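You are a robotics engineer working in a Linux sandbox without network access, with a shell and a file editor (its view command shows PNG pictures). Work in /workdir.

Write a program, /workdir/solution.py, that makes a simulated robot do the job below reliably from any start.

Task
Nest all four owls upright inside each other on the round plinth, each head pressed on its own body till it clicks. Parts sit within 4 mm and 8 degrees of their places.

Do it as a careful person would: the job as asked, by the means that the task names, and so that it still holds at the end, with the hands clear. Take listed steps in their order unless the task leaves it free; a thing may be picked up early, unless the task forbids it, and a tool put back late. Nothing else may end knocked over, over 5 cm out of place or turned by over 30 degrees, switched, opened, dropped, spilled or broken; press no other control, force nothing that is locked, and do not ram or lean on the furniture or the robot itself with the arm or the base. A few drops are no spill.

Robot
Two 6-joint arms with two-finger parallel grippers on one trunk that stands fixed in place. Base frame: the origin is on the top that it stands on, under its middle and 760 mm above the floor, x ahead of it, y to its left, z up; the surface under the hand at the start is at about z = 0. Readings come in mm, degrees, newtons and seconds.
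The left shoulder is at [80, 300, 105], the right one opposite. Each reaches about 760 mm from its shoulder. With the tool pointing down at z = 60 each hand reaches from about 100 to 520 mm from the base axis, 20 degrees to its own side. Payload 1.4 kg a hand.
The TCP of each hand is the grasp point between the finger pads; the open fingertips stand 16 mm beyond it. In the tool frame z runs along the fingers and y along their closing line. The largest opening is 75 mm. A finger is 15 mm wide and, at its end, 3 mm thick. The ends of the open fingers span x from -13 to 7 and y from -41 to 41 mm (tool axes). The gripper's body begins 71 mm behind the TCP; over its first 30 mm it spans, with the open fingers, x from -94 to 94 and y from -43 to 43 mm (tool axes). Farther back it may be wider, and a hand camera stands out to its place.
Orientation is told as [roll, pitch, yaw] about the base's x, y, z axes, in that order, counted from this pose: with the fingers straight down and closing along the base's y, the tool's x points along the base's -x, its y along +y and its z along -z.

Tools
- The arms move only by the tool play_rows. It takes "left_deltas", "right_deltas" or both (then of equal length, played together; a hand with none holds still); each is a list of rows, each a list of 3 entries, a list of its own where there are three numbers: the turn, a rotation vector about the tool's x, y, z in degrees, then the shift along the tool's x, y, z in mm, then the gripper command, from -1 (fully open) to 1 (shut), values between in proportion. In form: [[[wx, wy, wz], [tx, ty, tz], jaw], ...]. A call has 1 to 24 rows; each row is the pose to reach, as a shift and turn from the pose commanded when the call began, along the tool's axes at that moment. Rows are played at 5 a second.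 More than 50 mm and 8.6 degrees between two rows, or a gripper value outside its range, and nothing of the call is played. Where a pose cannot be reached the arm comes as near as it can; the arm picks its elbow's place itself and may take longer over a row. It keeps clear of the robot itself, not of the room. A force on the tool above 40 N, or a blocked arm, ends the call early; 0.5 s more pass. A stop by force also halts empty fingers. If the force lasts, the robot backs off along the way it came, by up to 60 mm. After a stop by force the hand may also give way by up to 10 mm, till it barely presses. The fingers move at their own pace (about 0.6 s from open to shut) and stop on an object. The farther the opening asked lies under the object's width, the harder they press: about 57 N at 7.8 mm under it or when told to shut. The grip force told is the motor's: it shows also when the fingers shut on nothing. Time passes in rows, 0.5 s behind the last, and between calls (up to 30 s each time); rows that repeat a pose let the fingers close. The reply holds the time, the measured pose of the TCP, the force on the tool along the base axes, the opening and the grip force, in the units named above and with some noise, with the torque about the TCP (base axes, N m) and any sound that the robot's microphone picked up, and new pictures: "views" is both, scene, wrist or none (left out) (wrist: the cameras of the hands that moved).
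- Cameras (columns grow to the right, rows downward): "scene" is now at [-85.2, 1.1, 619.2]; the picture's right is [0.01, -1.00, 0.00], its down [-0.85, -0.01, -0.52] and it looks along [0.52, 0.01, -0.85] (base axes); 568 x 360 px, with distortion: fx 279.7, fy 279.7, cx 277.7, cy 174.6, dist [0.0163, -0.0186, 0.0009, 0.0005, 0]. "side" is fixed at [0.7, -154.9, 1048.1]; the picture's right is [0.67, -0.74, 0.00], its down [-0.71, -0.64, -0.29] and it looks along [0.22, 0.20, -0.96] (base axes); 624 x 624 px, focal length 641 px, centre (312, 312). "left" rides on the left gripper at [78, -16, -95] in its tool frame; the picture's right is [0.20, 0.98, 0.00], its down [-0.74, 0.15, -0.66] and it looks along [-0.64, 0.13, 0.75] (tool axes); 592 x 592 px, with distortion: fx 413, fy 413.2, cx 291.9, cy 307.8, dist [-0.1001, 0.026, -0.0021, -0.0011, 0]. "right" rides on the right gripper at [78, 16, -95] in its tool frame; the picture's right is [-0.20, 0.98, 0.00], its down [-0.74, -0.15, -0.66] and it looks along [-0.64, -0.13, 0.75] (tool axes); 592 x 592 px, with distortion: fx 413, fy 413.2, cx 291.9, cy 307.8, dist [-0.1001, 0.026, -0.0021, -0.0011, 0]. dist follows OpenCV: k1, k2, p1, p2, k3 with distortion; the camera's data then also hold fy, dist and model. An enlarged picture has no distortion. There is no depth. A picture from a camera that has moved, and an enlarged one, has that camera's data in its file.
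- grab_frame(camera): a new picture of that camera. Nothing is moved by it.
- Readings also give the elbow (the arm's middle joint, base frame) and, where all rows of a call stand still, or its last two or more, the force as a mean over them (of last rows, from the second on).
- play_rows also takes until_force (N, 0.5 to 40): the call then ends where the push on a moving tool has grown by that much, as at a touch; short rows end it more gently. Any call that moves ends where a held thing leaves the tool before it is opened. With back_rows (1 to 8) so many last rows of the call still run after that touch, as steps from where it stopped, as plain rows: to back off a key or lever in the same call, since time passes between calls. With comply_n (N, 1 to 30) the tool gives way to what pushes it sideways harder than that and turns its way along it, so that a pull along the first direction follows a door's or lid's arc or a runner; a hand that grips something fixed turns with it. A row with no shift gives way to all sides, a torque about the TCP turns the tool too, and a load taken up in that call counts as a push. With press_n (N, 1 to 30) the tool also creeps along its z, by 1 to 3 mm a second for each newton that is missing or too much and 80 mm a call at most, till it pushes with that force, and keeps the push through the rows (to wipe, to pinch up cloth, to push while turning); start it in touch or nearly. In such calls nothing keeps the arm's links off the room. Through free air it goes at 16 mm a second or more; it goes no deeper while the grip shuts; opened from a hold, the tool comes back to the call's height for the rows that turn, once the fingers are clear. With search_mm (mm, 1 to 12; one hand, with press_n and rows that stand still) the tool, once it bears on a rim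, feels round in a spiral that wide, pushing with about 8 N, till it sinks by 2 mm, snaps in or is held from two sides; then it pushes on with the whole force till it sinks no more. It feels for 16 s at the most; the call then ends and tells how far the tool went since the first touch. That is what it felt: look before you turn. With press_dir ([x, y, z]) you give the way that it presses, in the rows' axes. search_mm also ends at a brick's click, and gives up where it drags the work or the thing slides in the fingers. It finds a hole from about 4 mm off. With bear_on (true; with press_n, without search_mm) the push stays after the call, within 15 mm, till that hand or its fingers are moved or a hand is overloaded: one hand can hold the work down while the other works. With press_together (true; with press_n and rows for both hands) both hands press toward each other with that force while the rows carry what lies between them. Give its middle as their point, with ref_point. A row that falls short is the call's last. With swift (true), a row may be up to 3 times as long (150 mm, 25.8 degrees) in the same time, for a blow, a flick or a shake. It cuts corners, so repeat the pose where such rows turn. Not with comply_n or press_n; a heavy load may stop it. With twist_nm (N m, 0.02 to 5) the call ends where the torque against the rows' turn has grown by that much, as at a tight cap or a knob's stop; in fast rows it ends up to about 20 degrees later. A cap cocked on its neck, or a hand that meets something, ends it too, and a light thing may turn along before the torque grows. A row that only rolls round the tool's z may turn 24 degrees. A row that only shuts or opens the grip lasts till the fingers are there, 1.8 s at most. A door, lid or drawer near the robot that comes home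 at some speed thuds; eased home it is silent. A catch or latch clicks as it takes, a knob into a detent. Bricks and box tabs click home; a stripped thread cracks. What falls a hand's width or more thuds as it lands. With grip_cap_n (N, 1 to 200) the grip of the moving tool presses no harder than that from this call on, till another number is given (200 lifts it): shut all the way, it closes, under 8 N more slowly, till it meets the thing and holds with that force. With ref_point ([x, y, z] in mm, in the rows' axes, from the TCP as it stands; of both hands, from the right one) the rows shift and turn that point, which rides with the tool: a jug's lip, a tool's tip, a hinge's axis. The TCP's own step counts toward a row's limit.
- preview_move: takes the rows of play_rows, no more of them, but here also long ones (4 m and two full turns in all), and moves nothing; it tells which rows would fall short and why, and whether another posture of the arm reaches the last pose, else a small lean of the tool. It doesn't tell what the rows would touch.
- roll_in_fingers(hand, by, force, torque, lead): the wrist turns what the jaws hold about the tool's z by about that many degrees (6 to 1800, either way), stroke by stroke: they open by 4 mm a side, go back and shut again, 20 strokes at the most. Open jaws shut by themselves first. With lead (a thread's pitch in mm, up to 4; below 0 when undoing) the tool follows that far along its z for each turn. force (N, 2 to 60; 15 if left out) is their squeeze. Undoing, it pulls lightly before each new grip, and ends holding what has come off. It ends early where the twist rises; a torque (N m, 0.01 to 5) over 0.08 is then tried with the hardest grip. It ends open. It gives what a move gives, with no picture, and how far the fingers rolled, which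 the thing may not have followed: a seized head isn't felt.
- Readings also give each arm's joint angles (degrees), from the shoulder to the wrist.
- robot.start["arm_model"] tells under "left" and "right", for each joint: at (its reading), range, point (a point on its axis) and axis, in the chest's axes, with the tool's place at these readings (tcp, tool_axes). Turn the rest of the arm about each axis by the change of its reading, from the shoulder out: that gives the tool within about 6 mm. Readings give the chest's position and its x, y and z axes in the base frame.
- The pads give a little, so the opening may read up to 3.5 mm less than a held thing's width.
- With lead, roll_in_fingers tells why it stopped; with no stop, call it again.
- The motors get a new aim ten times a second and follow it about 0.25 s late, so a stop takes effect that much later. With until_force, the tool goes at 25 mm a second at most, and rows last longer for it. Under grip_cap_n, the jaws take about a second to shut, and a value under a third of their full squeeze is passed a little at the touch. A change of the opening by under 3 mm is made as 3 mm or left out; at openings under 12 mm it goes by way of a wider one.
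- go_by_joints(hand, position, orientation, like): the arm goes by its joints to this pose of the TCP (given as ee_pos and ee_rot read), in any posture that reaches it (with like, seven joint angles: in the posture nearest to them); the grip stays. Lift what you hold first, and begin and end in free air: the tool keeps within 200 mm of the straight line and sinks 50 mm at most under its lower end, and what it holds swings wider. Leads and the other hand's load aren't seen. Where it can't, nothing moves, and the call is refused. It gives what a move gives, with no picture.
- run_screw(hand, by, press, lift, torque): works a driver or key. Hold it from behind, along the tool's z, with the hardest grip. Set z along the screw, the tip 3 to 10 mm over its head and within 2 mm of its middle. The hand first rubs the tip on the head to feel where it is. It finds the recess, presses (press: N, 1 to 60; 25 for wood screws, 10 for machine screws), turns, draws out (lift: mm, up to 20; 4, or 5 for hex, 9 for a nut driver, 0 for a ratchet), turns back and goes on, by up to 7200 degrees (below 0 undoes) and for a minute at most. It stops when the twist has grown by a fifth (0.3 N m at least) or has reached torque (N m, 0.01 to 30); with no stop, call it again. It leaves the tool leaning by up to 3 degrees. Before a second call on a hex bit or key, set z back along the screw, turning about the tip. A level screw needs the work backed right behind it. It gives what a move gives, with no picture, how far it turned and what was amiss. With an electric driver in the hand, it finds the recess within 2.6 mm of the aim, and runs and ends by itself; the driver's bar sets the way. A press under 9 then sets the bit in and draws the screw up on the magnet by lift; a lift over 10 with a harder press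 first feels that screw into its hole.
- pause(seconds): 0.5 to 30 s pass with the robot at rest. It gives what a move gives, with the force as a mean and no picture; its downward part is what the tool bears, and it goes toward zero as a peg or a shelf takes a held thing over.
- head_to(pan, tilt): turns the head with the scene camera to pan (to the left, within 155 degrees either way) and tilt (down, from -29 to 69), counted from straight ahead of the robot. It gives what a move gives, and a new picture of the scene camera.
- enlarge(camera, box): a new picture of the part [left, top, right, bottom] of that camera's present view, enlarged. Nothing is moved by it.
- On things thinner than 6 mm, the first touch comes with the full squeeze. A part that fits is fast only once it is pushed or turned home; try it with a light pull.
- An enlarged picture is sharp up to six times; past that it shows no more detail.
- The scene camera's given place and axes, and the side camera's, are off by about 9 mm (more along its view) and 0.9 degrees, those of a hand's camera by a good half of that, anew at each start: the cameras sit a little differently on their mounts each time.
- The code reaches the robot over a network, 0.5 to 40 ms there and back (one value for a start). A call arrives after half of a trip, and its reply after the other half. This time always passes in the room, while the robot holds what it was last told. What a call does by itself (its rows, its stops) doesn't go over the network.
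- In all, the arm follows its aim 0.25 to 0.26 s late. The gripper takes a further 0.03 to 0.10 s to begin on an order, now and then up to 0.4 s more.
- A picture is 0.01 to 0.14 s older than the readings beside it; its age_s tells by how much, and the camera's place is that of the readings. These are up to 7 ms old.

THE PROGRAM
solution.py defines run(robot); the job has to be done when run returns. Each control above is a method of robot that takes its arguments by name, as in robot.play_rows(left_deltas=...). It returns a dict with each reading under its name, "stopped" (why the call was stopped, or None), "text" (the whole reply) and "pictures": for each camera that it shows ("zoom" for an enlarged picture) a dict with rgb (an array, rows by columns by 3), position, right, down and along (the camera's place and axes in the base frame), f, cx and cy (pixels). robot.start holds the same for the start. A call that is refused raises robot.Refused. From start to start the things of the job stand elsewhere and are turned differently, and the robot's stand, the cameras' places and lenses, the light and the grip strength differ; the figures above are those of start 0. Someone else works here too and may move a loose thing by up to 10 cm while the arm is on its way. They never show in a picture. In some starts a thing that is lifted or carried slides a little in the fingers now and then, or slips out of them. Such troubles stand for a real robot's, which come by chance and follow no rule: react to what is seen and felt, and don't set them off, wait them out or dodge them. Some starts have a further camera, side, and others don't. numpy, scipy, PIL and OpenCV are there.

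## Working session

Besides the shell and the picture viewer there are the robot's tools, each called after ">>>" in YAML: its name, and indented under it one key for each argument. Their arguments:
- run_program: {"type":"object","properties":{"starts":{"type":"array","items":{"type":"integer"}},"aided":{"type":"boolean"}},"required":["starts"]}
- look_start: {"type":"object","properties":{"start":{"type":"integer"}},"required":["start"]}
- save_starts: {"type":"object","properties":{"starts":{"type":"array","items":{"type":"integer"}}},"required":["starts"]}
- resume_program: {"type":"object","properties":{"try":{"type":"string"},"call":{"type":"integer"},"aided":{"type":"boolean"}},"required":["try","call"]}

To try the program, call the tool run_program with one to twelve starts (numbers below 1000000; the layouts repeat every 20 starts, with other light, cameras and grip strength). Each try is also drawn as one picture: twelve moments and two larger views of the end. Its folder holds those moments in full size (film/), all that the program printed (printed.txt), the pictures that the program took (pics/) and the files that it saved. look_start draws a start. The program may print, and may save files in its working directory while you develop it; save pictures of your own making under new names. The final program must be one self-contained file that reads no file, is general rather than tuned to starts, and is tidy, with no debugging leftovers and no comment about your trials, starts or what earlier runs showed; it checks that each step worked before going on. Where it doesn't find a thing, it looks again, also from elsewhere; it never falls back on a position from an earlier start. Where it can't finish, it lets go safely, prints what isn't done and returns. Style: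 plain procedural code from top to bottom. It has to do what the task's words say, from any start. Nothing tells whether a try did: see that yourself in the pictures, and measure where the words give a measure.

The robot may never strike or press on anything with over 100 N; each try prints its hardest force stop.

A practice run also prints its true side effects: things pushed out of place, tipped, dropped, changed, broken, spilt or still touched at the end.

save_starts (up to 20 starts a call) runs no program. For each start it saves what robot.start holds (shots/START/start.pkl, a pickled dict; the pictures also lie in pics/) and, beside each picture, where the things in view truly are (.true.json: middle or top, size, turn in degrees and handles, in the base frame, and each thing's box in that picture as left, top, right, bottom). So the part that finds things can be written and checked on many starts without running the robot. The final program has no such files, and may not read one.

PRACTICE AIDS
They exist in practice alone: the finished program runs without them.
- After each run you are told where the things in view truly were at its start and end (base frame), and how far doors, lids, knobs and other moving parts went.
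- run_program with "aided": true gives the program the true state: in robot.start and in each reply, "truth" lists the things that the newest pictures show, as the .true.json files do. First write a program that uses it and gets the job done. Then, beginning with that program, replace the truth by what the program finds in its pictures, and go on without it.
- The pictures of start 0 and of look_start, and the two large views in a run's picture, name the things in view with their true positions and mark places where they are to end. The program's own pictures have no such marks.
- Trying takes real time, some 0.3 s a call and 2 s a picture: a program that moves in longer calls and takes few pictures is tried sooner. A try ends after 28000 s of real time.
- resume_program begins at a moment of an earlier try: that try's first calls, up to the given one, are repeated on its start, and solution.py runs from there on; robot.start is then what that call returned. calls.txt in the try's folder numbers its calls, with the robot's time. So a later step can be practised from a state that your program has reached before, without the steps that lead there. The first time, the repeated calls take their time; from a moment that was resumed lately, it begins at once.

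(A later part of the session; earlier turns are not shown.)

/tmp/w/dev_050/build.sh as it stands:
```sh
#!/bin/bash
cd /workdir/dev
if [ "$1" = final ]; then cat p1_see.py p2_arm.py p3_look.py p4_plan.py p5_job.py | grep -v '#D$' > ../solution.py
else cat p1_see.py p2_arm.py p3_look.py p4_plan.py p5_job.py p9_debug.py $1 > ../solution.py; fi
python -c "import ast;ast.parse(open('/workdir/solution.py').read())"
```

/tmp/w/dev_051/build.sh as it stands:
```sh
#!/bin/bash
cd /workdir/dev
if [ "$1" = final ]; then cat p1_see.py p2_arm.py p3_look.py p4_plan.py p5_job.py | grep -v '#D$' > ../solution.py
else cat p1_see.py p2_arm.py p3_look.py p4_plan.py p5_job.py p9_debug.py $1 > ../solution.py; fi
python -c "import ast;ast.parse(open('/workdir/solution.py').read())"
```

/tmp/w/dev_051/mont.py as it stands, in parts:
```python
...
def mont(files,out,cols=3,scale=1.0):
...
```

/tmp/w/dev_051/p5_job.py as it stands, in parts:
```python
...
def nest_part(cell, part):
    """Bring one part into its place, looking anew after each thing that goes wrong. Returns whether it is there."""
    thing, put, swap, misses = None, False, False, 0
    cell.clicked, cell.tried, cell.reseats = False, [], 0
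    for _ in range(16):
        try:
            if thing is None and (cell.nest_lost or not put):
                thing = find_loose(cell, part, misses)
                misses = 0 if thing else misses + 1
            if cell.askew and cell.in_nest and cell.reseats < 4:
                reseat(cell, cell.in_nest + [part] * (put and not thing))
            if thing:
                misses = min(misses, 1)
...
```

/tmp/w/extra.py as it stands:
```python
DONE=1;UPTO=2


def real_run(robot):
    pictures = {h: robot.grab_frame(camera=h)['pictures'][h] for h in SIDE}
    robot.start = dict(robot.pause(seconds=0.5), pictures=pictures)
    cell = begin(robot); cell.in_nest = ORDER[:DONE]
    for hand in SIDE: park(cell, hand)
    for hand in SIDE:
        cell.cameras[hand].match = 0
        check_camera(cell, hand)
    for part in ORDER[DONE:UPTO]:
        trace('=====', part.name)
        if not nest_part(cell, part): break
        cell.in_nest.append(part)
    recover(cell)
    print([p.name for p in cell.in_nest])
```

View /workdir/runs/051_start3075/film.png

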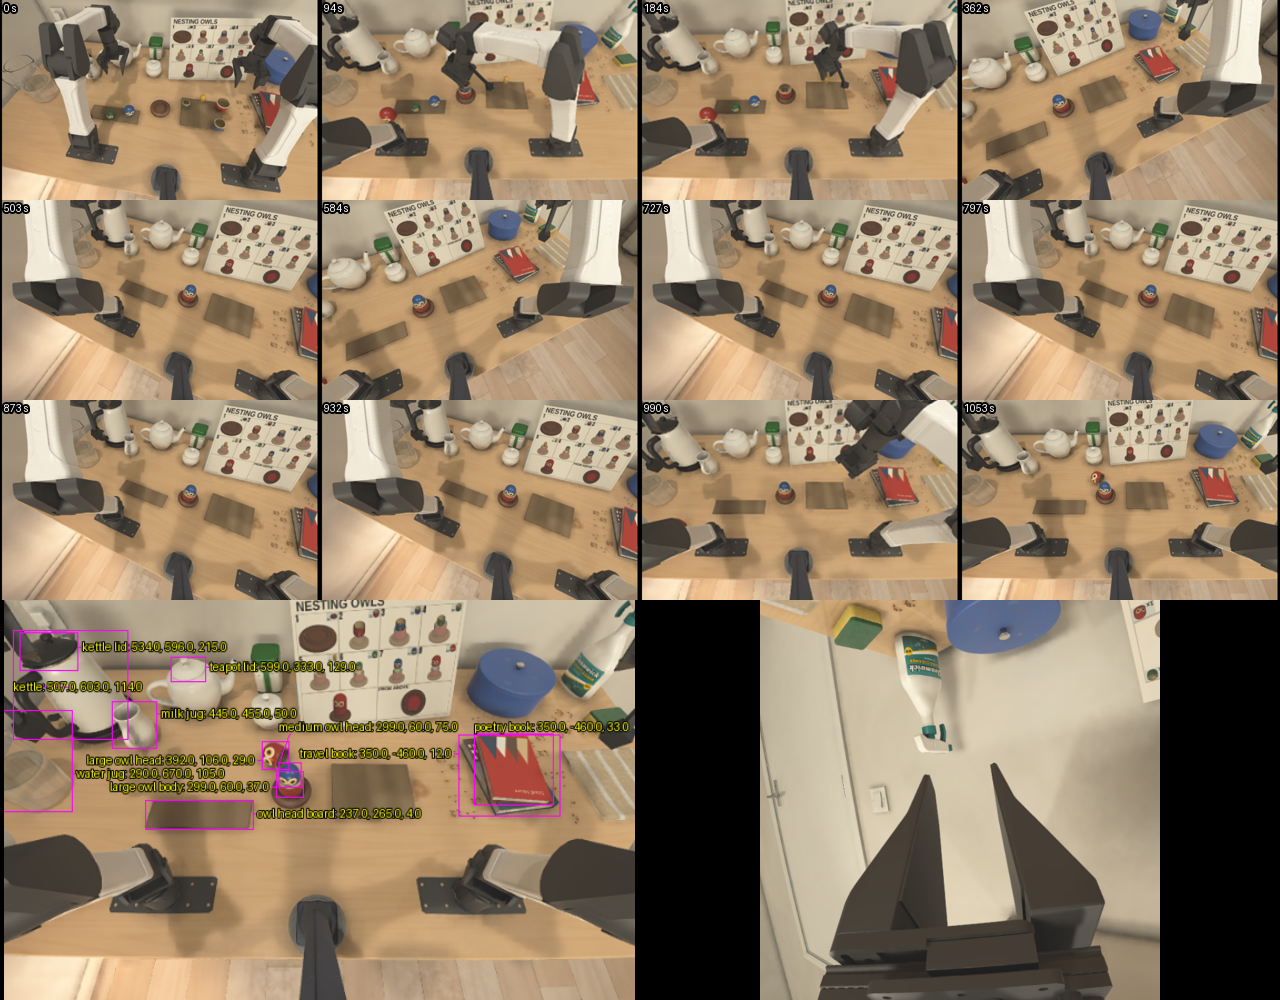

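```bash
cd /workdir; ls runs/051_start3075/pics/*.png | wc -l; cat /tmp/w/x_res.py; cat /tmp/w/x_peek.py; cat dev/mont.py; grep -v preview runs/051_start3075/calls.txt | awk '{if ($4=="play_rows") n++; else {if (n) printf "(%d) ", n; n=0; if ($4=="enlarge") printf "e%s ", $1; else printf "%s%s:%s:%s ", ($4=="head_to"?"\n":""), $1,$2,substr($4,1,4)}}'
```

```text
514


def real_run(robot):
    pictures = {h: robot.grab_frame(camera=h)['pictures'][h] for h in SIDE}
    robot.start = dict(robot.pause(seconds=0.5), pictures=pictures)
    cell = begin(robot); cell.in_nest = ORDER[:DONE]
    for hand in SIDE: park(cell, hand)
    for hand in SIDE:
        cell.cameras[hand].match = 0
        check_camera(cell, hand)
    for part in ORDER[DONE:UPTO]:
        trace('=====', part.name)
        if not nest_part(cell, part): break
        cell.in_nest.append(part)
    recover(cell)
    print([p.name for p in cell.in_nest])


def real_run(robot):
    print(robot.start['text'][:200].replace('\n', ' | '))
    for cam in ('right', 'scene'):
        r = robot.grab_frame(camera=cam)
    robot.enlarge(camera='scene', box=[350, 70, 540, 230])
    cell = SimpleNamespace(read=robot.pause(seconds=0.5))
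    for h in ['right']: print(h, pose(cell, h)[0], 'z', pose(cell, h)[1][:, 2], 'y', pose(cell, h)[1][:, 1], joints(cell, h).round(), opening(cell, h), cell.read[h + '_wrist_force'], cell.read[h + '_wrist_torque'])
    print({k: (t['centre'], t['tilt']) for k, t in DBG.truth.items() if k in ['large body']})
import sys
from PIL import Image
def mont(files,out,cols=3,scale=1.0):
    ims=[Image.open(f) if isinstance(f,str) else Image.fromarray(f) for f in files]
    ims=[i.resize((int(i.width*scale),int(i.height*scale)),Image.LANCZOS) for i in ims] if scale!=1 else ims
    w=max(i.width for i in ims); rows=[ims[k:k+cols] for k in range(0,len(ims),cols)]
    W=Image.new('RGB',(w*min(cols,len(ims)),sum(max(i.height for i in r) for r in rows)));y=0
    for r in rows:
        for k,i in enumerate(r): W.paste(i,(k*w,y))
        y+=max(i.height for i in r)
    W.save(out)
if __name__=='__main__':
    mont(sys.argv[4:],sys.argv[1],int(sys.argv[2]),float(sys.argv[3]))
(2) 5:5.1:go_b (2) 10:9.4:go_b 
11:10.6:head e12 e13 e14 e15 (1) e20 (1) e24 (1) e28 (3) e32 (3) e36 (2) e42 (1) e44 (8) e53 (3) e57 (5) 65:56.4:go_b (1) e68 (1) 71:66.6:go_b 
72:67.6:head e73 e74 e75 e76 e77 (1) e82 (1) e86 (3) e90 (4) e95 (2) e101 (1) e103 (3) e107 (7) e115 (1) e117 (2) e120 (2) e123 (4) 129:114.1:go_b (1) e132 (1) 135:123.8:go_b 
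136:124.8:head e137 e138 e139 e140 (1) e145 (1) e149 (3) e153 (4) e158 (2) e164 (1) e166 (2) e169 (3) e173 (2) e176 (4) 182:162.6:go_b (1) e185 (1) 188:172.4:go_b 
189:173.4:head e190 e191 e192 e193 (1) e198 (1) e202 (4) e207 (4) e212 (2) e218 (1) e220 (6) e227 (6) e234 (4) e239 (4) 245:215.5:go_b (1) e248 (1) 251:225.2:go_b 
252:226.2:head e253 e254 e255 e256 (1) e261 (1) e265 (2) e268 (7) e276 (2) e282 (1) e284 (6) e291 (3) e295 (3) e299 (1) e301 (4) e307 (2) e310 (1) e312 (11) e325 (1) 328:280.2:go_b 
329:281.2:head e330 e331 e332 e333 (1) e338 (1) e342 (3) e346 (4) e351 (2) e357 (1) e359 (3) e363 (1) e365 (6) e372 (3) e376 (1) e378 (4) e384 (2) e387 (1) e389 (8) e399 (1) 402:331.7:go_b 
403:332.7:head e404 e405 e406 e407 (1) e412 (1) e416 (3) 423:345.2:go_b 
424:346.2:head e425 e426 e427 e428 (1) e431 (1) 434:357.9:go_b 
435:359.2:head e436 e437 e438 
439:361.7:head e440 e441 e442 e443 e444 
445:366.0:head e446 e447 e448 e449 450:368.0:grab e451 e452 e453 e454 (1) 457:373.0:grab (1) 460:374.8:grab e461 e462 (1) 465:378.7:grab (1) 468:381.1:grab (1) 471:384.3:grab e472 (1) 475:387.1:grab e476 e477 (2) 482:395.0:go_b (1) 485:397.7:grab e486 e487 (1) 490:402.1:grab e491 e492 (1) 495:406.3:grab e496 e497 (1) 500:410.9:grab e501 (1) 504:415.3:grab e505 (1) 508:418.8:grab (2) 513:424.5:go_b (1) e516 (1) 519:434.0:go_b 
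520:435.3:head e521 e522 e523 
524:437.8:head e525 e526 e527 e528 e529 
530:442.3:head e531 e532 e533 e534 535:444.3:grab e536 e537 e538 e539 (1) 542:449.2:grab (1) 545:451.1:grab e546 e547 (1) e572 (1) e576 (1) e580 (3) e584 (4) e589 (17) 619:487.0:go_b 
620:488.0:head e621 e622 e623 e624 e625 (1) e628 (1) 631:501.3:go_b 
632:502.6:head e633 e634 e635 
636:505.1:head e637 e638 e639 e640 e641 
642:509.9:head e643 e644 e645 e646 647:512.0:grab e648 e649 e650 e651 (1) 654:517.0:grab (1) 657:518.9:grab e658 (1) 661:522.0:grab (1) 664:524.5:grab (1) 667:527.7:grab e668 e669 (1) 672:532.0:grab e673 e674 (2) 679:540.4:go_b (1) 682:543.1:grab e683 e684 (1) 687:547.9:grab e688 e689 (1) 692:552.5:grab e693 e694 (1) 697:557.3:grab e698 (1) 701:561.9:grab e702 (1) 705:565.2:grab (2) 710:571.0:go_b (1) e713 (1) 716:580.5:go_b 
717:581.9:head e718 e719 e720 
721:584.5:head e722 e723 e724 e725 e726 
727:589.3:head e728 e729 e730 e731 732:591.5:grab e733 e734 e735 e736 (1) 739:596.6:grab (1) 742:598.5:grab e743 (1) e775 (1) e779 (1) e783 (3) e787 (3) e791 (17) 821:634.1:go_b 
822:635.1:head e823 e824 e825 e826 e827 (1) e830 (1) 833:648.5:go_b 
834:649.9:head e835 e836 e837 
838:652.4:head e839 e840 e841 e842 e843 
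844:657.3:head e845 e846 e847 e848 849:659.5:grab e850 e851 e852 e853 (1) 856:664.8:grab (1) 859:666.6:grab e860 (1) 863:669.6:grab (1) 866:672.0:grab (1) 869:675.3:grab e870 (1) 873:678.4:grab e874 e875 (2) 880:686.6:go_b (1) 883:689.4:grab e884 e885 (1) 888:693.9:grab e889 e890 (1) 893:698.2:grab e894 e895 (1) 898:703.1:grab e899 (1) 902:707.6:grab e903 (1) 906:710.8:grab (2) 911:716.6:go_b (1) e914 (1) 917:726.0:go_b 
918:727.3:head e919 e920 e921 
922:729.8:head e923 e924 e925 e926 e927 
928:734.6:head e929 e930 e931 e932 933:736.8:grab e934 e935 e936 e937 (1) 940:741.9:grab (1) 943:743.7:grab e944 (1) e994 (1) e998 (1) e1002 (3) e1006 (8) e1015 (17) 1045:781.7:go_b 
1046:782.7:head e1047 e1048 e1049 e1050 e1051 (1) e1054 (1) 1057:796.1:go_b 
1058:797.5:head e1059 e1060 e1061 
1062:800.0:head e1063 e1064 e1065 e1066 e1067 
1068:804.7:head e1069 e1070 e1071 e1072 1073:806.9:grab e1074 e1075 e1076 e1077 (1) 1080:812.0:grab (1) 1083:813.8:grab e1084 (1) 1087:816.9:grab (1) 1090:819.3:grab (1) 1093:822.5:grab e1094 (1) 1097:825.5:grab e1098 e1099 (2) 1104:833.5:go_b (1) 1107:836.2:grab e1108 e1109 (1) 1112:840.5:grab e1113 e1114 (1) 1117:844.8:grab e1118 e1119 (1) 1122:849.5:grab e1123 (1) 1126:853.9:grab e1127 (1) 1130:857.1:grab (2) 1135:862.8:go_b (1) e1138 (1) 1141:872.1:go_b 
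1142:873.5:head e1143 e1144 e1145 
1146:876.0:head e1147 e1148 e1149 e1150 e1151 
1152:880.6:head e1153 e1154 e1155 e1156 1157:882.8:grab e1158 e1159 e1160 e1161 (1) 1164:888.0:grab (1) 1167:889.9:grab e1168 (1) e1219 (1) e1223 (1) e1227 (2) e1230 (8) 1241:915.4:go_b (1) 1244:916.9:go_b 
1245:917.9:head e1246 e1247 e1248 e1249 e1250 (1) e1253 (1) 1256:930.9:go_b 
1257:932.2:head e1258 e1259 e1260 
1261:934.7:head e1262 e1263 e1264 e1265 e1266 
1267:939.4:head e1268 e1269 e1270 e1271 1272:941.5:grab e1273 e1274 e1275 e1276 (1) 1279:946.6:grab (1) 1282:948.5:grab e1283 (1) 1286:951.5:grab (1) 1289:953.9:grab (1) 1292:957.3:grab e1293 e1294 (1) 1297:961.5:grab e1298 e1299 (2) 1304:969.5:go_b (1) 1307:972.2:grab e1308 e1309 (1) 1312:976.8:grab e1313 e1314 (1) 1317:981.0:grab e1318 e1319 (1) 1322:985.9:grab e1323 (1) 1326:990.3:grab e1327 (1) 1330:993.5:grab (2) 1335:999.2:go_b (1) e1338 (1) 1341:1008.7:go_b 
1342:1010.0:head e1343 e1344 e1345 
1346:1012.6:head e1347 e1348 e1349 e1350 e1351 
1352:1017.3:head e1353 e1354 e1355 e1356 1357:1019.4:grab e1358 e1359 e1360 e1361 (1) 1364:1024.6:grab (1) 1367:1026.4:grab e1368 (1) e1420 (1) e1424 (2) e1427 (3) e1431 (5) 1439:1051.3:go_b (1) 1442:1052.8:go_b 
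```

```bash
cd /workdir; cat > dev/pk.py <<'E'
import sys,glob
from PIL import Image,ImageDraw
import numpy as np
sys.path.insert(0,'/workdir/dev')
from mont import mont
def picmap(r):
    d=sorted(glob.glob('/workdir/runs/%s*'%r))[0]
    files=sorted((f for f in glob.glob(d+'/pics/*.png') if '/000_' not in f),key=lambda f:int(f.split('/')[-1].split('_')[0]))
    ns=[int(l.split()[0]) for l in open(d+'/calls.txt') if l.split()[3] in ('enlarge','grab_frame','head_to')]
    return dict(zip(ns[-len(files):],files))
if __name__=='__main__':
    m=picmap(sys.argv[1]);cols=int(sys.argv[2]);size=int(sys.argv[3]);ims=[]
    ns=[]
    for a in sys.argv[4:]:
        if '-' in a: lo,hi=map(int,a.split('-')); ns+=[n for n in m if lo<=n<=hi]
        else: ns.append(int(a))
    for n in ns:
        i=Image.open(m[n]).convert('RGB');s=size/max(i.size);i=i.resize((int(i.width*s),int(i.height*s)),Image.LANCZOS)
        ImageDraw.Draw(i).text((3,3),str(n),fill=(255,255,255),font_size=16,stroke_width=1,stroke_fill=(0,0,0));ims.append(np.array(i))
    mont(ims,'/tmp/w/m.png',cols)
E
python dev/pk.py 051_start3075 4 340 407 412 416 424 450 460 461 462 545 546 547 572 576 580 584 589
```

```text
(no output)
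```

View /tmp/w/m.png

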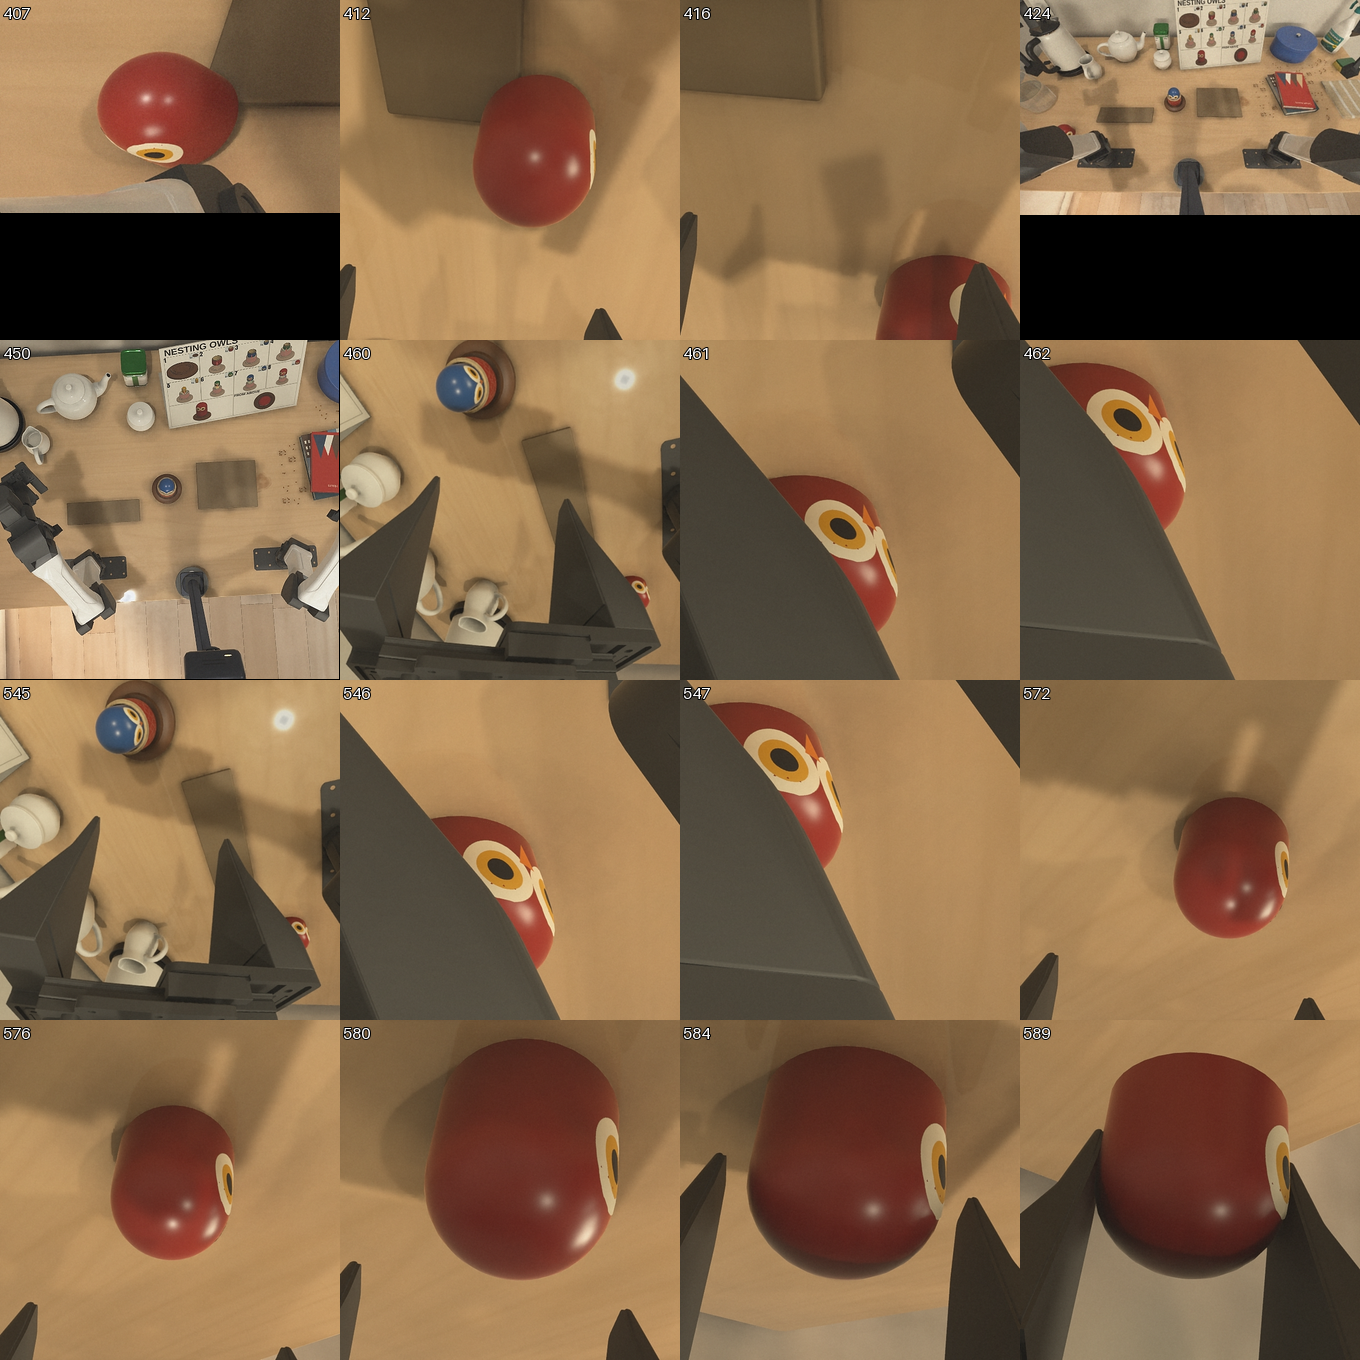

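```bash
cd /workdir; python dev/pk.py 051_start3075 4 340 435 457 465 468 471 475 476 477 1219 1223 1227 1230 1420 1424 1427 1431; sed -n '589,600p;1230,1240p;1431,1440p' runs/051_start3075/calls.txt | awk '{printf "%s:%s:%s  ", $1,$2,$4}'; (echo "DONE=6;UPTO=7"; cat /tmp/w/x_res.py) > /tmp/w/extra.py; sed -i 's/for _ in range(16):/for _ in range(4):/' dev/p5_job.py;  dev/build.sh /tmp/w/extra.py; cp /tmp/w/dev_051/p5_job.py dev/p5_job.py
```

```text
589:467.7:enlarge  590:467.8:preview_move  591:467.8:preview_move  592:467.8:preview_move  593:467.8:preview_move  594:467.9:preview_move  595:467.9:preview_move  596:467.9:preview_move  597:467.9:preview_move  598:467.9:preview_move  599:468.6:play_rows  600:470.1:play_rows  1230:900.0:enlarge  1231:901.0:play_rows  1232:901.7:play_rows  1233:903.2:play_rows  1234:906.6:play_rows  1235:907.3:play_rows  1236:908.4:play_rows  1237:908.4:preview_move  1238:911.3:play_rows  1239:911.4:preview_move  1240:914.7:play_rows  1431:1041.8:enlarge  1432:1042.0:preview_move  1433:1045.7:play_rows  1434:1046.1:play_rows  1435:1046.8:play_rows  1436:1047.9:play_rows  1437:1048.0:preview_move  1438:1050.6:play_rows  1439:1051.3:go_by_joints  1440:1051.3:preview_move  
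```

View /tmp/w/m.png

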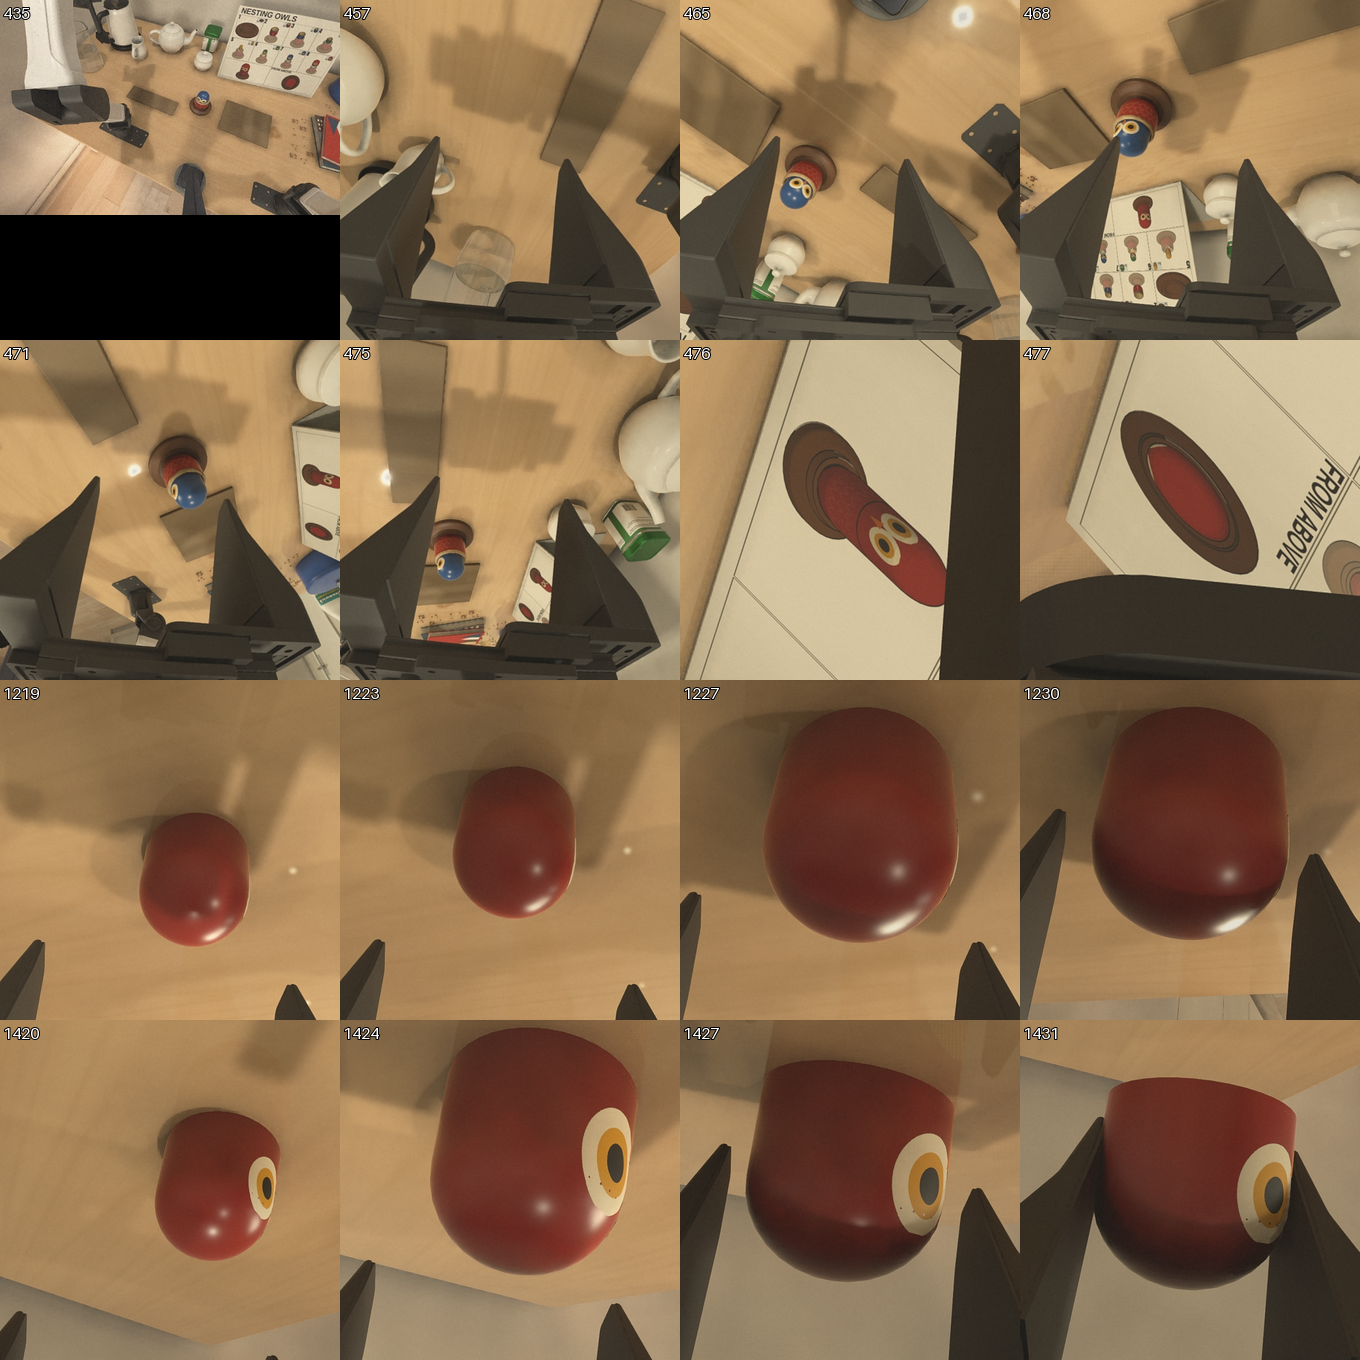

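>>> resume_program:
  try: "051_start3075"
  call: 423
  aided: true

```text
start 3075: the program ran to its end; ended at 532 s after 238 calls; force stops 0; side effects: none; picture: runs/052_start3075/film.png
truly, at the start (base frame, mm): large owl body middle [341.0, -219.0, 32.0], turned 100.0 degrees; medium owl body middle [240.0, -198.0, 28.0], turned -121.0 degrees; small owl body middle [329.0, -57.0, 24.0], turned -101.0 degrees; baby owl middle [372.0, -136.0, 30.0], turned -132.0 degrees; large owl head middle [189.0, 386.0, 31.0], turned -109.0 degrees; medium owl head middle [254.0, 196.0, 30.0], turned -63.0 degrees; small owl head middle [224.0, 277.0, 25.0], turned -84.0 degrees; milk jug middle [445.0, 455.0, 50.0], turned -170.0 degrees; poetry book middle [350.0, -460.0, 33.0], turned 85.0 degrees; owl head board middle [237.0, 265.0, 4.0], turned -90.0 degrees; travel book middle [350.0, -460.0, 12.0], turned 98.0 degrees; teapot lid middle [599.0, 333.0, 129.0], turned 110.0 degrees; sugar bowl lid middle [530.0, 130.0, 76.0], turned 90.0 degrees; teapot middle [600.0, 330.0, 59.0], turned 110.0 degrees; owl body board middle [303.0, -132.0, 4.0], turned -91.0 degrees; sugar bowl middle [530.0, 130.0, 33.0], turned 90.0 degrees
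truly, at the end (base frame, mm): large owl body middle [299.0, 60.0, 37.0], turned 151.0 degrees; medium owl body middle [299.0, 60.0, 37.0], turned -70.0 degrees; small owl body middle [298.0, 60.0, 37.0], turned -83.0 degrees; baby owl middle [299.0, 61.0, 47.0], turned -92.0 degrees; large owl head middle [299.0, 60.0, 84.0], turned 141.0 degrees; medium owl head middle [299.0, 60.0, 75.0], turned -95.0 degrees; small owl head middle [298.0, 60.0, 66.0], turned -158.0 degrees; poetry book middle [350.0, -460.0, 33.0], turned 85.0 degrees; kettle lid middle [534.0, 596.0, 215.0], turned to -0.0 degrees (shut 0.0, open 82.0); travel book middle [350.0, -460.0, 12.0], turned 98.0 degrees; water jug middle [290.0, 670.0, 105.0], turned 110.0 degrees; milk jug middle [445.0, 455.0, 50.0], turned -170.0 degrees; owl head board middle [237.0, 265.0, 4.0], turned -90.0 degrees; kettle middle [507.0, 603.0, 114.0], turned 165.0 degrees; teapot lid middle [599.0, 333.0, 129.0], turned 110.0 degrees
truly, parts that move: kettle lid turns from 0 (shut) to 82 (open) degrees: -0 at the start, -0 to -0 on the way, -0 at the end; kettle switch turns from 0 (shut) to 14 (open) degrees: 0 at the start, 0 to 0 on the way, 0 at the end
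large head: it is not in its place
large head: it is not in its place
['large body', 'medium body', 'small body', 'baby', 'small head', 'medium head', 'large head']
```

```bash
cd /workdir; cut -c1-190 runs/052_start3075/trace.txt | uniq -f1 -c | head -70
```

```text
      1 3 camera left [6.4 1.2 -3.8] 0.99
      1 3 camera right [1.8 -2.1 -1.7] 0.88
      1 12 camera left [6.3 1.1 -3.8] 0.96
      1 18 camera right [16.8 -2.0 18.3] 0.62
      1 21 camera right [2.2 -2.0 -2.7] 0.83
      1 21 ===== large head
      1 32    seat foot 13.4 off [-0.92 0.35] tilt 0.2 m 0.98 0.82 base [307.6 61.4 8.4] [-0.03 -0.03]
      1 32    inspect seated 0 foot 57.1 off [2.3 -3.7] tilt 0.0 m 0.01 0.98 base [305.8 61.1 36.8] [-0.03 -0.02]
      1 32    loose seated 0 foot 50.5 off [-45.5 3.6] tilt 99.4 m 0.12 0.98 base [305.8 61.1 36.8] [-0.03 -0.02]
      1 58    spot far 0.99 paper 0 large head [167.5 483.0 34.6] [-0.03 0.00 1.00] m 0.54
      1 58    lead 0.54
      1 91    spot far 1.03 paper 1 large head [549.3 -261.1 33.0] [-0.78 0.42 0.47] m 0.54
      1 100    spot far 1.00 paper 0 large head [159.4 488.6 32.7] [0.02 -0.01 1.00] m 0.55
      1 100    lead 0.55
      1 111    seat foot 13.4 off [-0.88 0.27] tilt 0.4 m 0.98 0.89 base [307.4 62.2 8.2] [-0.03 -0.03]
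      1 111    inspect seated 0 foot 59.6 off [1.4 -2.9] tilt 0.0 m 0.06 0.98 base [305.6 61.7 36.5] [-0.03 -0.02]
      1 111    loose seated 0 foot 59.8 off [-45.6 0.5] tilt 101.3 m 0.15 0.98 base [305.6 61.7 36.5] [-0.03 -0.02]
      1 124    spot far 1.02 paper 0 large head [152.2 496.1 21.1] [-0.03 -0.04 1.00] m 0.42
      1 137    spot far 0.99 paper 0 large head [167.9 483.8 34.1] [-0.03 -0.00 1.00] m 0.54
      1 137    lead 0.54
      1 137   thing large head [168.0 487.0 32.0] tilt 2 m 0.54 true [151.0, 479.0, 27.0] 0
      1 137   thing plinth [307.0 62.0 9.0] tilt 0 m 0.00 true [300.0, 60.0, 9.0] 0
      1 138 preview left hand would fall short: row 1 (row 1: joint 4 at its end (1 is at the shoulder); short by 401.0 mm and 31.
      1 139 preview left hand would fall short: row 1 (row 1: joint 4 at its end (1 is at the shoulder); short by 395.0 mm and 39.
      1 140 preview left hand would fall short: row 1 (row 1: joint 4 at its end (1 is at the shoulder); short by 373.0 mm and 37.
      1 141 preview left hand would fall short: row 1 (row 1: joint 4 at its end (1 is at the shoulder); short by 394.0 mm and 30.
      1 142 preview left hand would fall short: row 1 (row 1: joint 4 at its end (1 is at the shoulder); short by 384.0 mm and 48.
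      1 143 preview left hand would fall short: row 1 (row 1: joint 4 at its end (1 is at the shoulder); short by 404.0 mm and 50.
      1 144 preview left hand would fall short: row 1 (row 1: joint 4 at its end (1 is at the shoulder); short by 404.0 mm and 39.
      1 145 preview left hand would fall short: row 1 (row 1: joint 4 at its end (1 is at the shoulder); short by 357.0 mm and 44.
      1 146 preview left hand would fall short: row 1 (row 1: joint 4 at its end (1 is at the shoulder); short by 375.0 mm and 58.
      1 147 preview left hand would fall short: row 1 (row 1: joint 4 at its end (1 is at the shoulder); short by 405.0 mm and 31.
      1 148 preview left hand would fall short: row 1, 2 (row 1: joint 4 at its end (1 is at the shoulder); short by 415.0 mm and 
      1 149 preview left hand would fall short: row 1 (row 1: joint 4 at its end (1 is at the shoulder); short by 415.0 mm and 27.
      1 150 preview left hand would fall short: row 1 (row 1: joint 4 at its end (1 is at the shoulder); short by 398.0 mm and 61.
      1 151 preview left hand would fall short: row 1, 2 (row 1: joint 4 at its end (1 is at the shoulder); short by 441.0 mm and 
      1 152 preview left hand would fall short: row 1, 2 (row 1: joint 4 at its end (1 is at the shoulder); short by 432.0 mm and 
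      1 153 preview left hand would fall short: row 1, 2 (row 1: joint 4 at its end (1 is at the shoulder); short by 427.0 mm and 
      1 154 preview left hand would fall short: row 1, 2 (row 1: joint 4 at its end (1 is at the shoulder); short by 423.0 mm and 
      1 155 preview left hand would fall short: row 1, 2 (row 1: joint 4 at its end (1 is at the shoulder); short by 433.0 mm and 
      1 156 preview left hand would fall short: row 1, 2 (row 1: joint 4 at its end (1 is at the shoulder); short by 421.0 mm and 
      1 157 preview left hand would fall short: row 1, 2 (row 1: joint 4 at its end (1 is at the shoulder); short by 443.0 mm and 
      1 158 preview left hand would fall short: row 1, 2 (row 1: joint 4 at its end (1 is at the shoulder); short by 454.0 mm and 
      1 159 preview left hand would fall short: row 1, 2 (row 1: joint 4 at its end (1 is at the shoulder); short by 426.0 mm and 
      1 160 preview left hand would fall short: row 1, 2 (row 1: joint 4 at its end (1 is at the shoulder); short by 453.0 mm and 
      1 162 grip left cost 0.9 + 0.3 lean 26 q [-52.0 -17.0 139.0 47.0 113.0 66.0] [44.0 1.0 112.0 41.0 89.0 -1.0]  [306.5 62.4 87.0] [0.00 0.00 1.00]
      1 165    again large head [141.7 485.0 28.7] [0.03 -0.03 1.00] m 0.89
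      1 169    again large head [142.6 483.7 28.4] [0.03 -0.02 1.00] m 0.89
      1 173    follow large head [141.4 480.7 26.6] [0.04 -0.02 1.00] m 0.94
      1 177    follow large head [143.6 480.0 27.2] [0.04 -0.01 1.00] m 0.90
      1 183 pinch miss [0.62 0.00 0.40]
      1 186    follow large head [145.6 480.0 148.6] [0.05 -0.02 1.00] m 0.90
      1 186 held [-0.5 0.1 6.2] [-0.42 -0.00 -0.91] open 56.40
      1 192    nest foot 118.8 off [-41.5 20.4] tilt 3.1 m 0.86 0.77 base [306.0 59.6 39.3] [-0.04 -0.00]
      1 194    nest foot 121.9 off [-2.6 -1.7] tilt 11.9 m 0.89 0.90 base [308.7 61.3 38.6] [-0.04 -0.03]
      1 200 steer to 93 by [2.6 1.7 -28.9]
      1 201    nest foot 92.4 off [0.6 1.3] tilt 6.6 m 0.80 0.90 base [306.4 59.4 38.1] [-0.04 -0.03]
      1 204 steer to 93 by [-0.6 -1.3 0.6]
      1 205    nest foot 92.7 off [0.65 0.18] tilt 6.6 m 0.79 0.93 base [306.1 59.1 38.3] [-0.04 -0.02]
      1 207 steer to 70 by [-0.7 -0.2 -22.7]
      1 208    nest foot 69.7 off [-0.37 -0.19] tilt 2.9 m 0.85 0.78 base [305.2 58.7 37.8] [-0.04 -0.03]
      1 209 steer to 64 by [0.4 0.2 -5.7]
      1 210    nest foot 63.7 off [0.12 -0.12] tilt 2.1 m 0.84 0.91 base [304.8 58.4 37.6] [-0.04 -0.03]
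      1 212 steer to 60 by [-0.1 0.1 -3.7]
      1 213    nest foot 58.5 off [0.03 0.17] tilt 0.8 m 0.75 0.94 base [304.3 58.4 37.8] [-0.04 -0.02]
      1 219    seat foot 13.0 off [-0.96 0.58] tilt 0.7 m 0.82 0.88 base [308.7 62.4 8.7] [-0.03 -0.03]
      1 219    inspect seated 1 foot 55.9 off [0.8 -1.0] tilt 0.0 m 0.79 0.82 base [307.1 61.9 36.6] [-0.02 -0.04]
      1 222    base large body [306.0 60.3 36.8] [-0.02 -0.04 1.00] m 0.85
      1 224    base large body [304.9 59.8 37.2] [-0.02 -0.04 1.00] m 0.85
      1 225 tip miss [-0.0 -0.3 -1.2]
```

```bash
cd /workdir; cat > dev/cl.sh <<'E'
#!/bin/bash
grep -v preview /workdir/runs/$1*/calls.txt | awk -v a=${2:-0} -v b=${3:-99999} '$1>=a && $1<=b {if ($4=="play_rows") n++; else {if (n) printf "(%d) ", n; n=0; if ($4=="enlarge") printf "e%s ", $1; else printf "%s%s:%s ", ($4=="head_to"?"\n" int($2) "s ":""), $1,substr($4,1,2)}}'; echo
E
chmod +x dev/cl.sh; dev/cl.sh 051_start3000 | cut -c1-330
```

```text
(2) 5:go (2) 10:go 
10s 11:he e12 e13 e14 e15 (1) e20 (1) e24 (4) e29 (7) 38:go (2) 43:go 
44s 44:he e45 e46 e47 e48 e49 e50 e51 e52 (2) e56 (1) 59:go 
73s 60:he e61 e62 e63 e64 e65 e66 
87s 67:he e68 e69 e70 e71 e72 e73 e74 e75 e76 
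105s 77:he e78 e79 e80 e81 e82 e83 e84 e85 86:gr e87 e88 e89 e90 e91 e92 e93 e94 e95 (1) 98:gr e99 (1) 102:gr e103 (1) 106:gr e107 (1) 110:gr e111 e112 e113 (1) 116:gr e117 e118 e119 e120 e121 (1) e126 127:gr (1) e131 (2) e134 (6) e141 (16) 161:go 
224s 162:he e163 e164 e165 e166 e167 e168 e169 e170 (2) e174 (1) 177:go 
256s 178:he e179 e180 e181 e182 e183 e184 e185 
273s 186:he e187 e188 e189 e190 e191 e192 e193 e194 e195 
292s 196:he e197 e198 e199 e200 e201 e202 e203 e204 205:gr e206 e207 e208 e209 e210 e211 e212 e213 e214 (1) 217:gr (1) 220:gr e221 (1) 224:gr e225 e226 (1) 229:gr e230 e231 (1) 236:go (1) e239 (1) e244 (1) e248 (3) e252 (5) e258 (18) 286:go 
401s 287:he e288 e289 e290 e291 e292 e293 e294 e295 (2) e299 (1) e302 (1) 305:go 
436s 306:he e307 e308 e309 e310 e311 e312 
453s 313:he e314 e315 e316 e317 e318 e319 e320 e321 e322 
475s 323:he e324 e325 e326 e327 e328 e329 e330 e331 332:gr e333 e334 e335 e336 e337 e338 e339 e340 e341 (1) 344:gr (1) 347:gr e348 (1) 351:gr e352 e353 e354 (1) 357:gr e358 e359 (1) 364:go (1) e367 (1) e375 (1) e379 (3) e383 (8) 393:go (3) 400:go 
584s 401:he e402 e403 e404 e405 e406 e407 e408 e409 (2) e413 (1) e418 419:gr (1) 422:go 
627s 423:he e424 e425 e426 e427 e428 e429 e430 e431 
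648s 432:he e433 e434 e435 e436 e437 e438 e439 e440 e441 e442 e443 
673s 444:he e445 e446 e447 e448 e449 e450 e451 e452 e453 454:gr e455 e456 e457 e458 e459 e460 e461 e462 e463 (1) 466:gr (1) 469:gr e470 (1) 473:gr e474 e475 e476 (1) 479:gr e480 e481 (1) 486:go (1) e489 (1) e516 (1) e520 (4) e525 (11) e537 (13) 554:go 
794s 555:he e556 e557 e558 e559 e560 e561 (1) e566 (1) e570 (1) e574 (4) e579 (6) e586 (2) e592 (1) e594 (5) e600 (2) e603 (2) e606 (4) e612 (1) 615:go 
847s 616:he e617 e618 e619 e620 e621 (2) e625 (1) e630 (1) e634 (4) e639 (3) e643 (2) e649 (1) e651 (3) e655 (10) e666 (2) e669 (2) e672 (4) e678 (1) 681:go 
906s 682:he e683 e684 e685 e686 (1) e691 (1) e695 (4) e700 (3) e704 (2) e710 (1) e712 (3) e716 (2) e719 (4) e725 (1) 728:go 
944s 729:he e730 e731 e732 e733 (1) e738 (1) e742 (3) e746 (4) e751 (2) e757 (1) e759 (1) e761 (8) e770 (4) e775 (4) e781 (1) 784:go 
986s 785:he e786 e787 e788 e789 (1) e794 (1) e798 (3) e802 (8) 812:go (1) 815:go 
1011s 816:he e817 e818 e819 e820 (1) e825 (1) e829 (3) e833 (7) 843:go 
1036s 844:he e845 e846 e847 e848 (1) e853 (1) e857 (4) e862 (15) 880:go 
1069s 881:he e882 e883 e884 e885 (1) e890 (1) e894 (4) e899 (3) e903 (16) 923:go 
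1109s 924:he e925 e926 e927 e928 (1) e933 (1) e937 (3) e941 (7) e949 (2) e955 (1) e957 (2) e960 (10) e971 (1) e973 (5) e979 (3) e983 (4) e988 (4) e994 (2) e997 (1) e999 (12) e1013 (1) 1016:go 
1178s 1017:he e1018 e1019 e1020 e1021 (1) e1026 (1) e1030 (4) e1035 (6) e1042 (2) e1048 (1) e1050 (2) e1053 (5) e1059 (7) e1067 (2) e1070 (1) e1072 (4) e1078 (2) e1081 (1) e1083 (12) e1097 (1) 1100:go 
1241s 1101:he e1102 e1103 e1104 e1105 e1106 e1107 (1) e1112 (1) e1116 (4) e1121 (3) e1125 (18) 1147:go 
1285s 1148:he e1149 e1150 e1151 e1152 (1) e1158 (1) e1168 (1) e1172 (3) e1176 (4) e1181 (14) 1199:go 
1329s 1200:he e1201 e1202 e1203 e1204 (1) e1209 (1) e1213 (3) e1217 (3) e1221 (2) e1227 (1) e1229 (2) e1232 (10) e1243 (4) e1248 (1) e1250 (2) e1253 (4) e1258 (4) e1264 (2) e1267 (1) e1269 (13) e1284 (1) 1287:go 
```

View /workdir/runs/051_start3000/film.png

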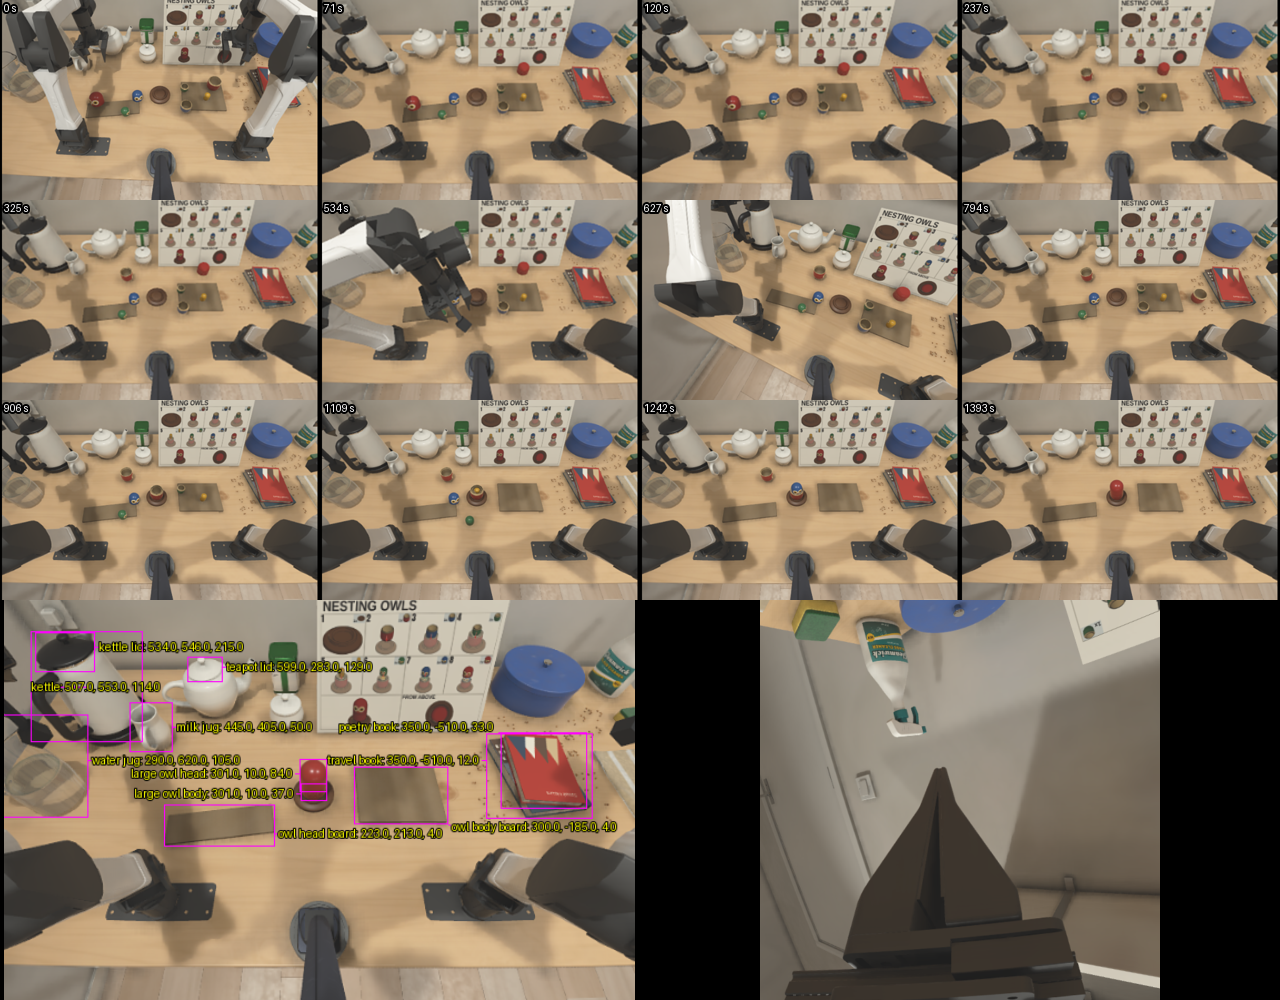

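```bash
cd /workdir; python dev/pk.py 051_start3000 5 272 29 47-52 116-121 126 127 131 134 141 166-170
```

```text
(no output)
```

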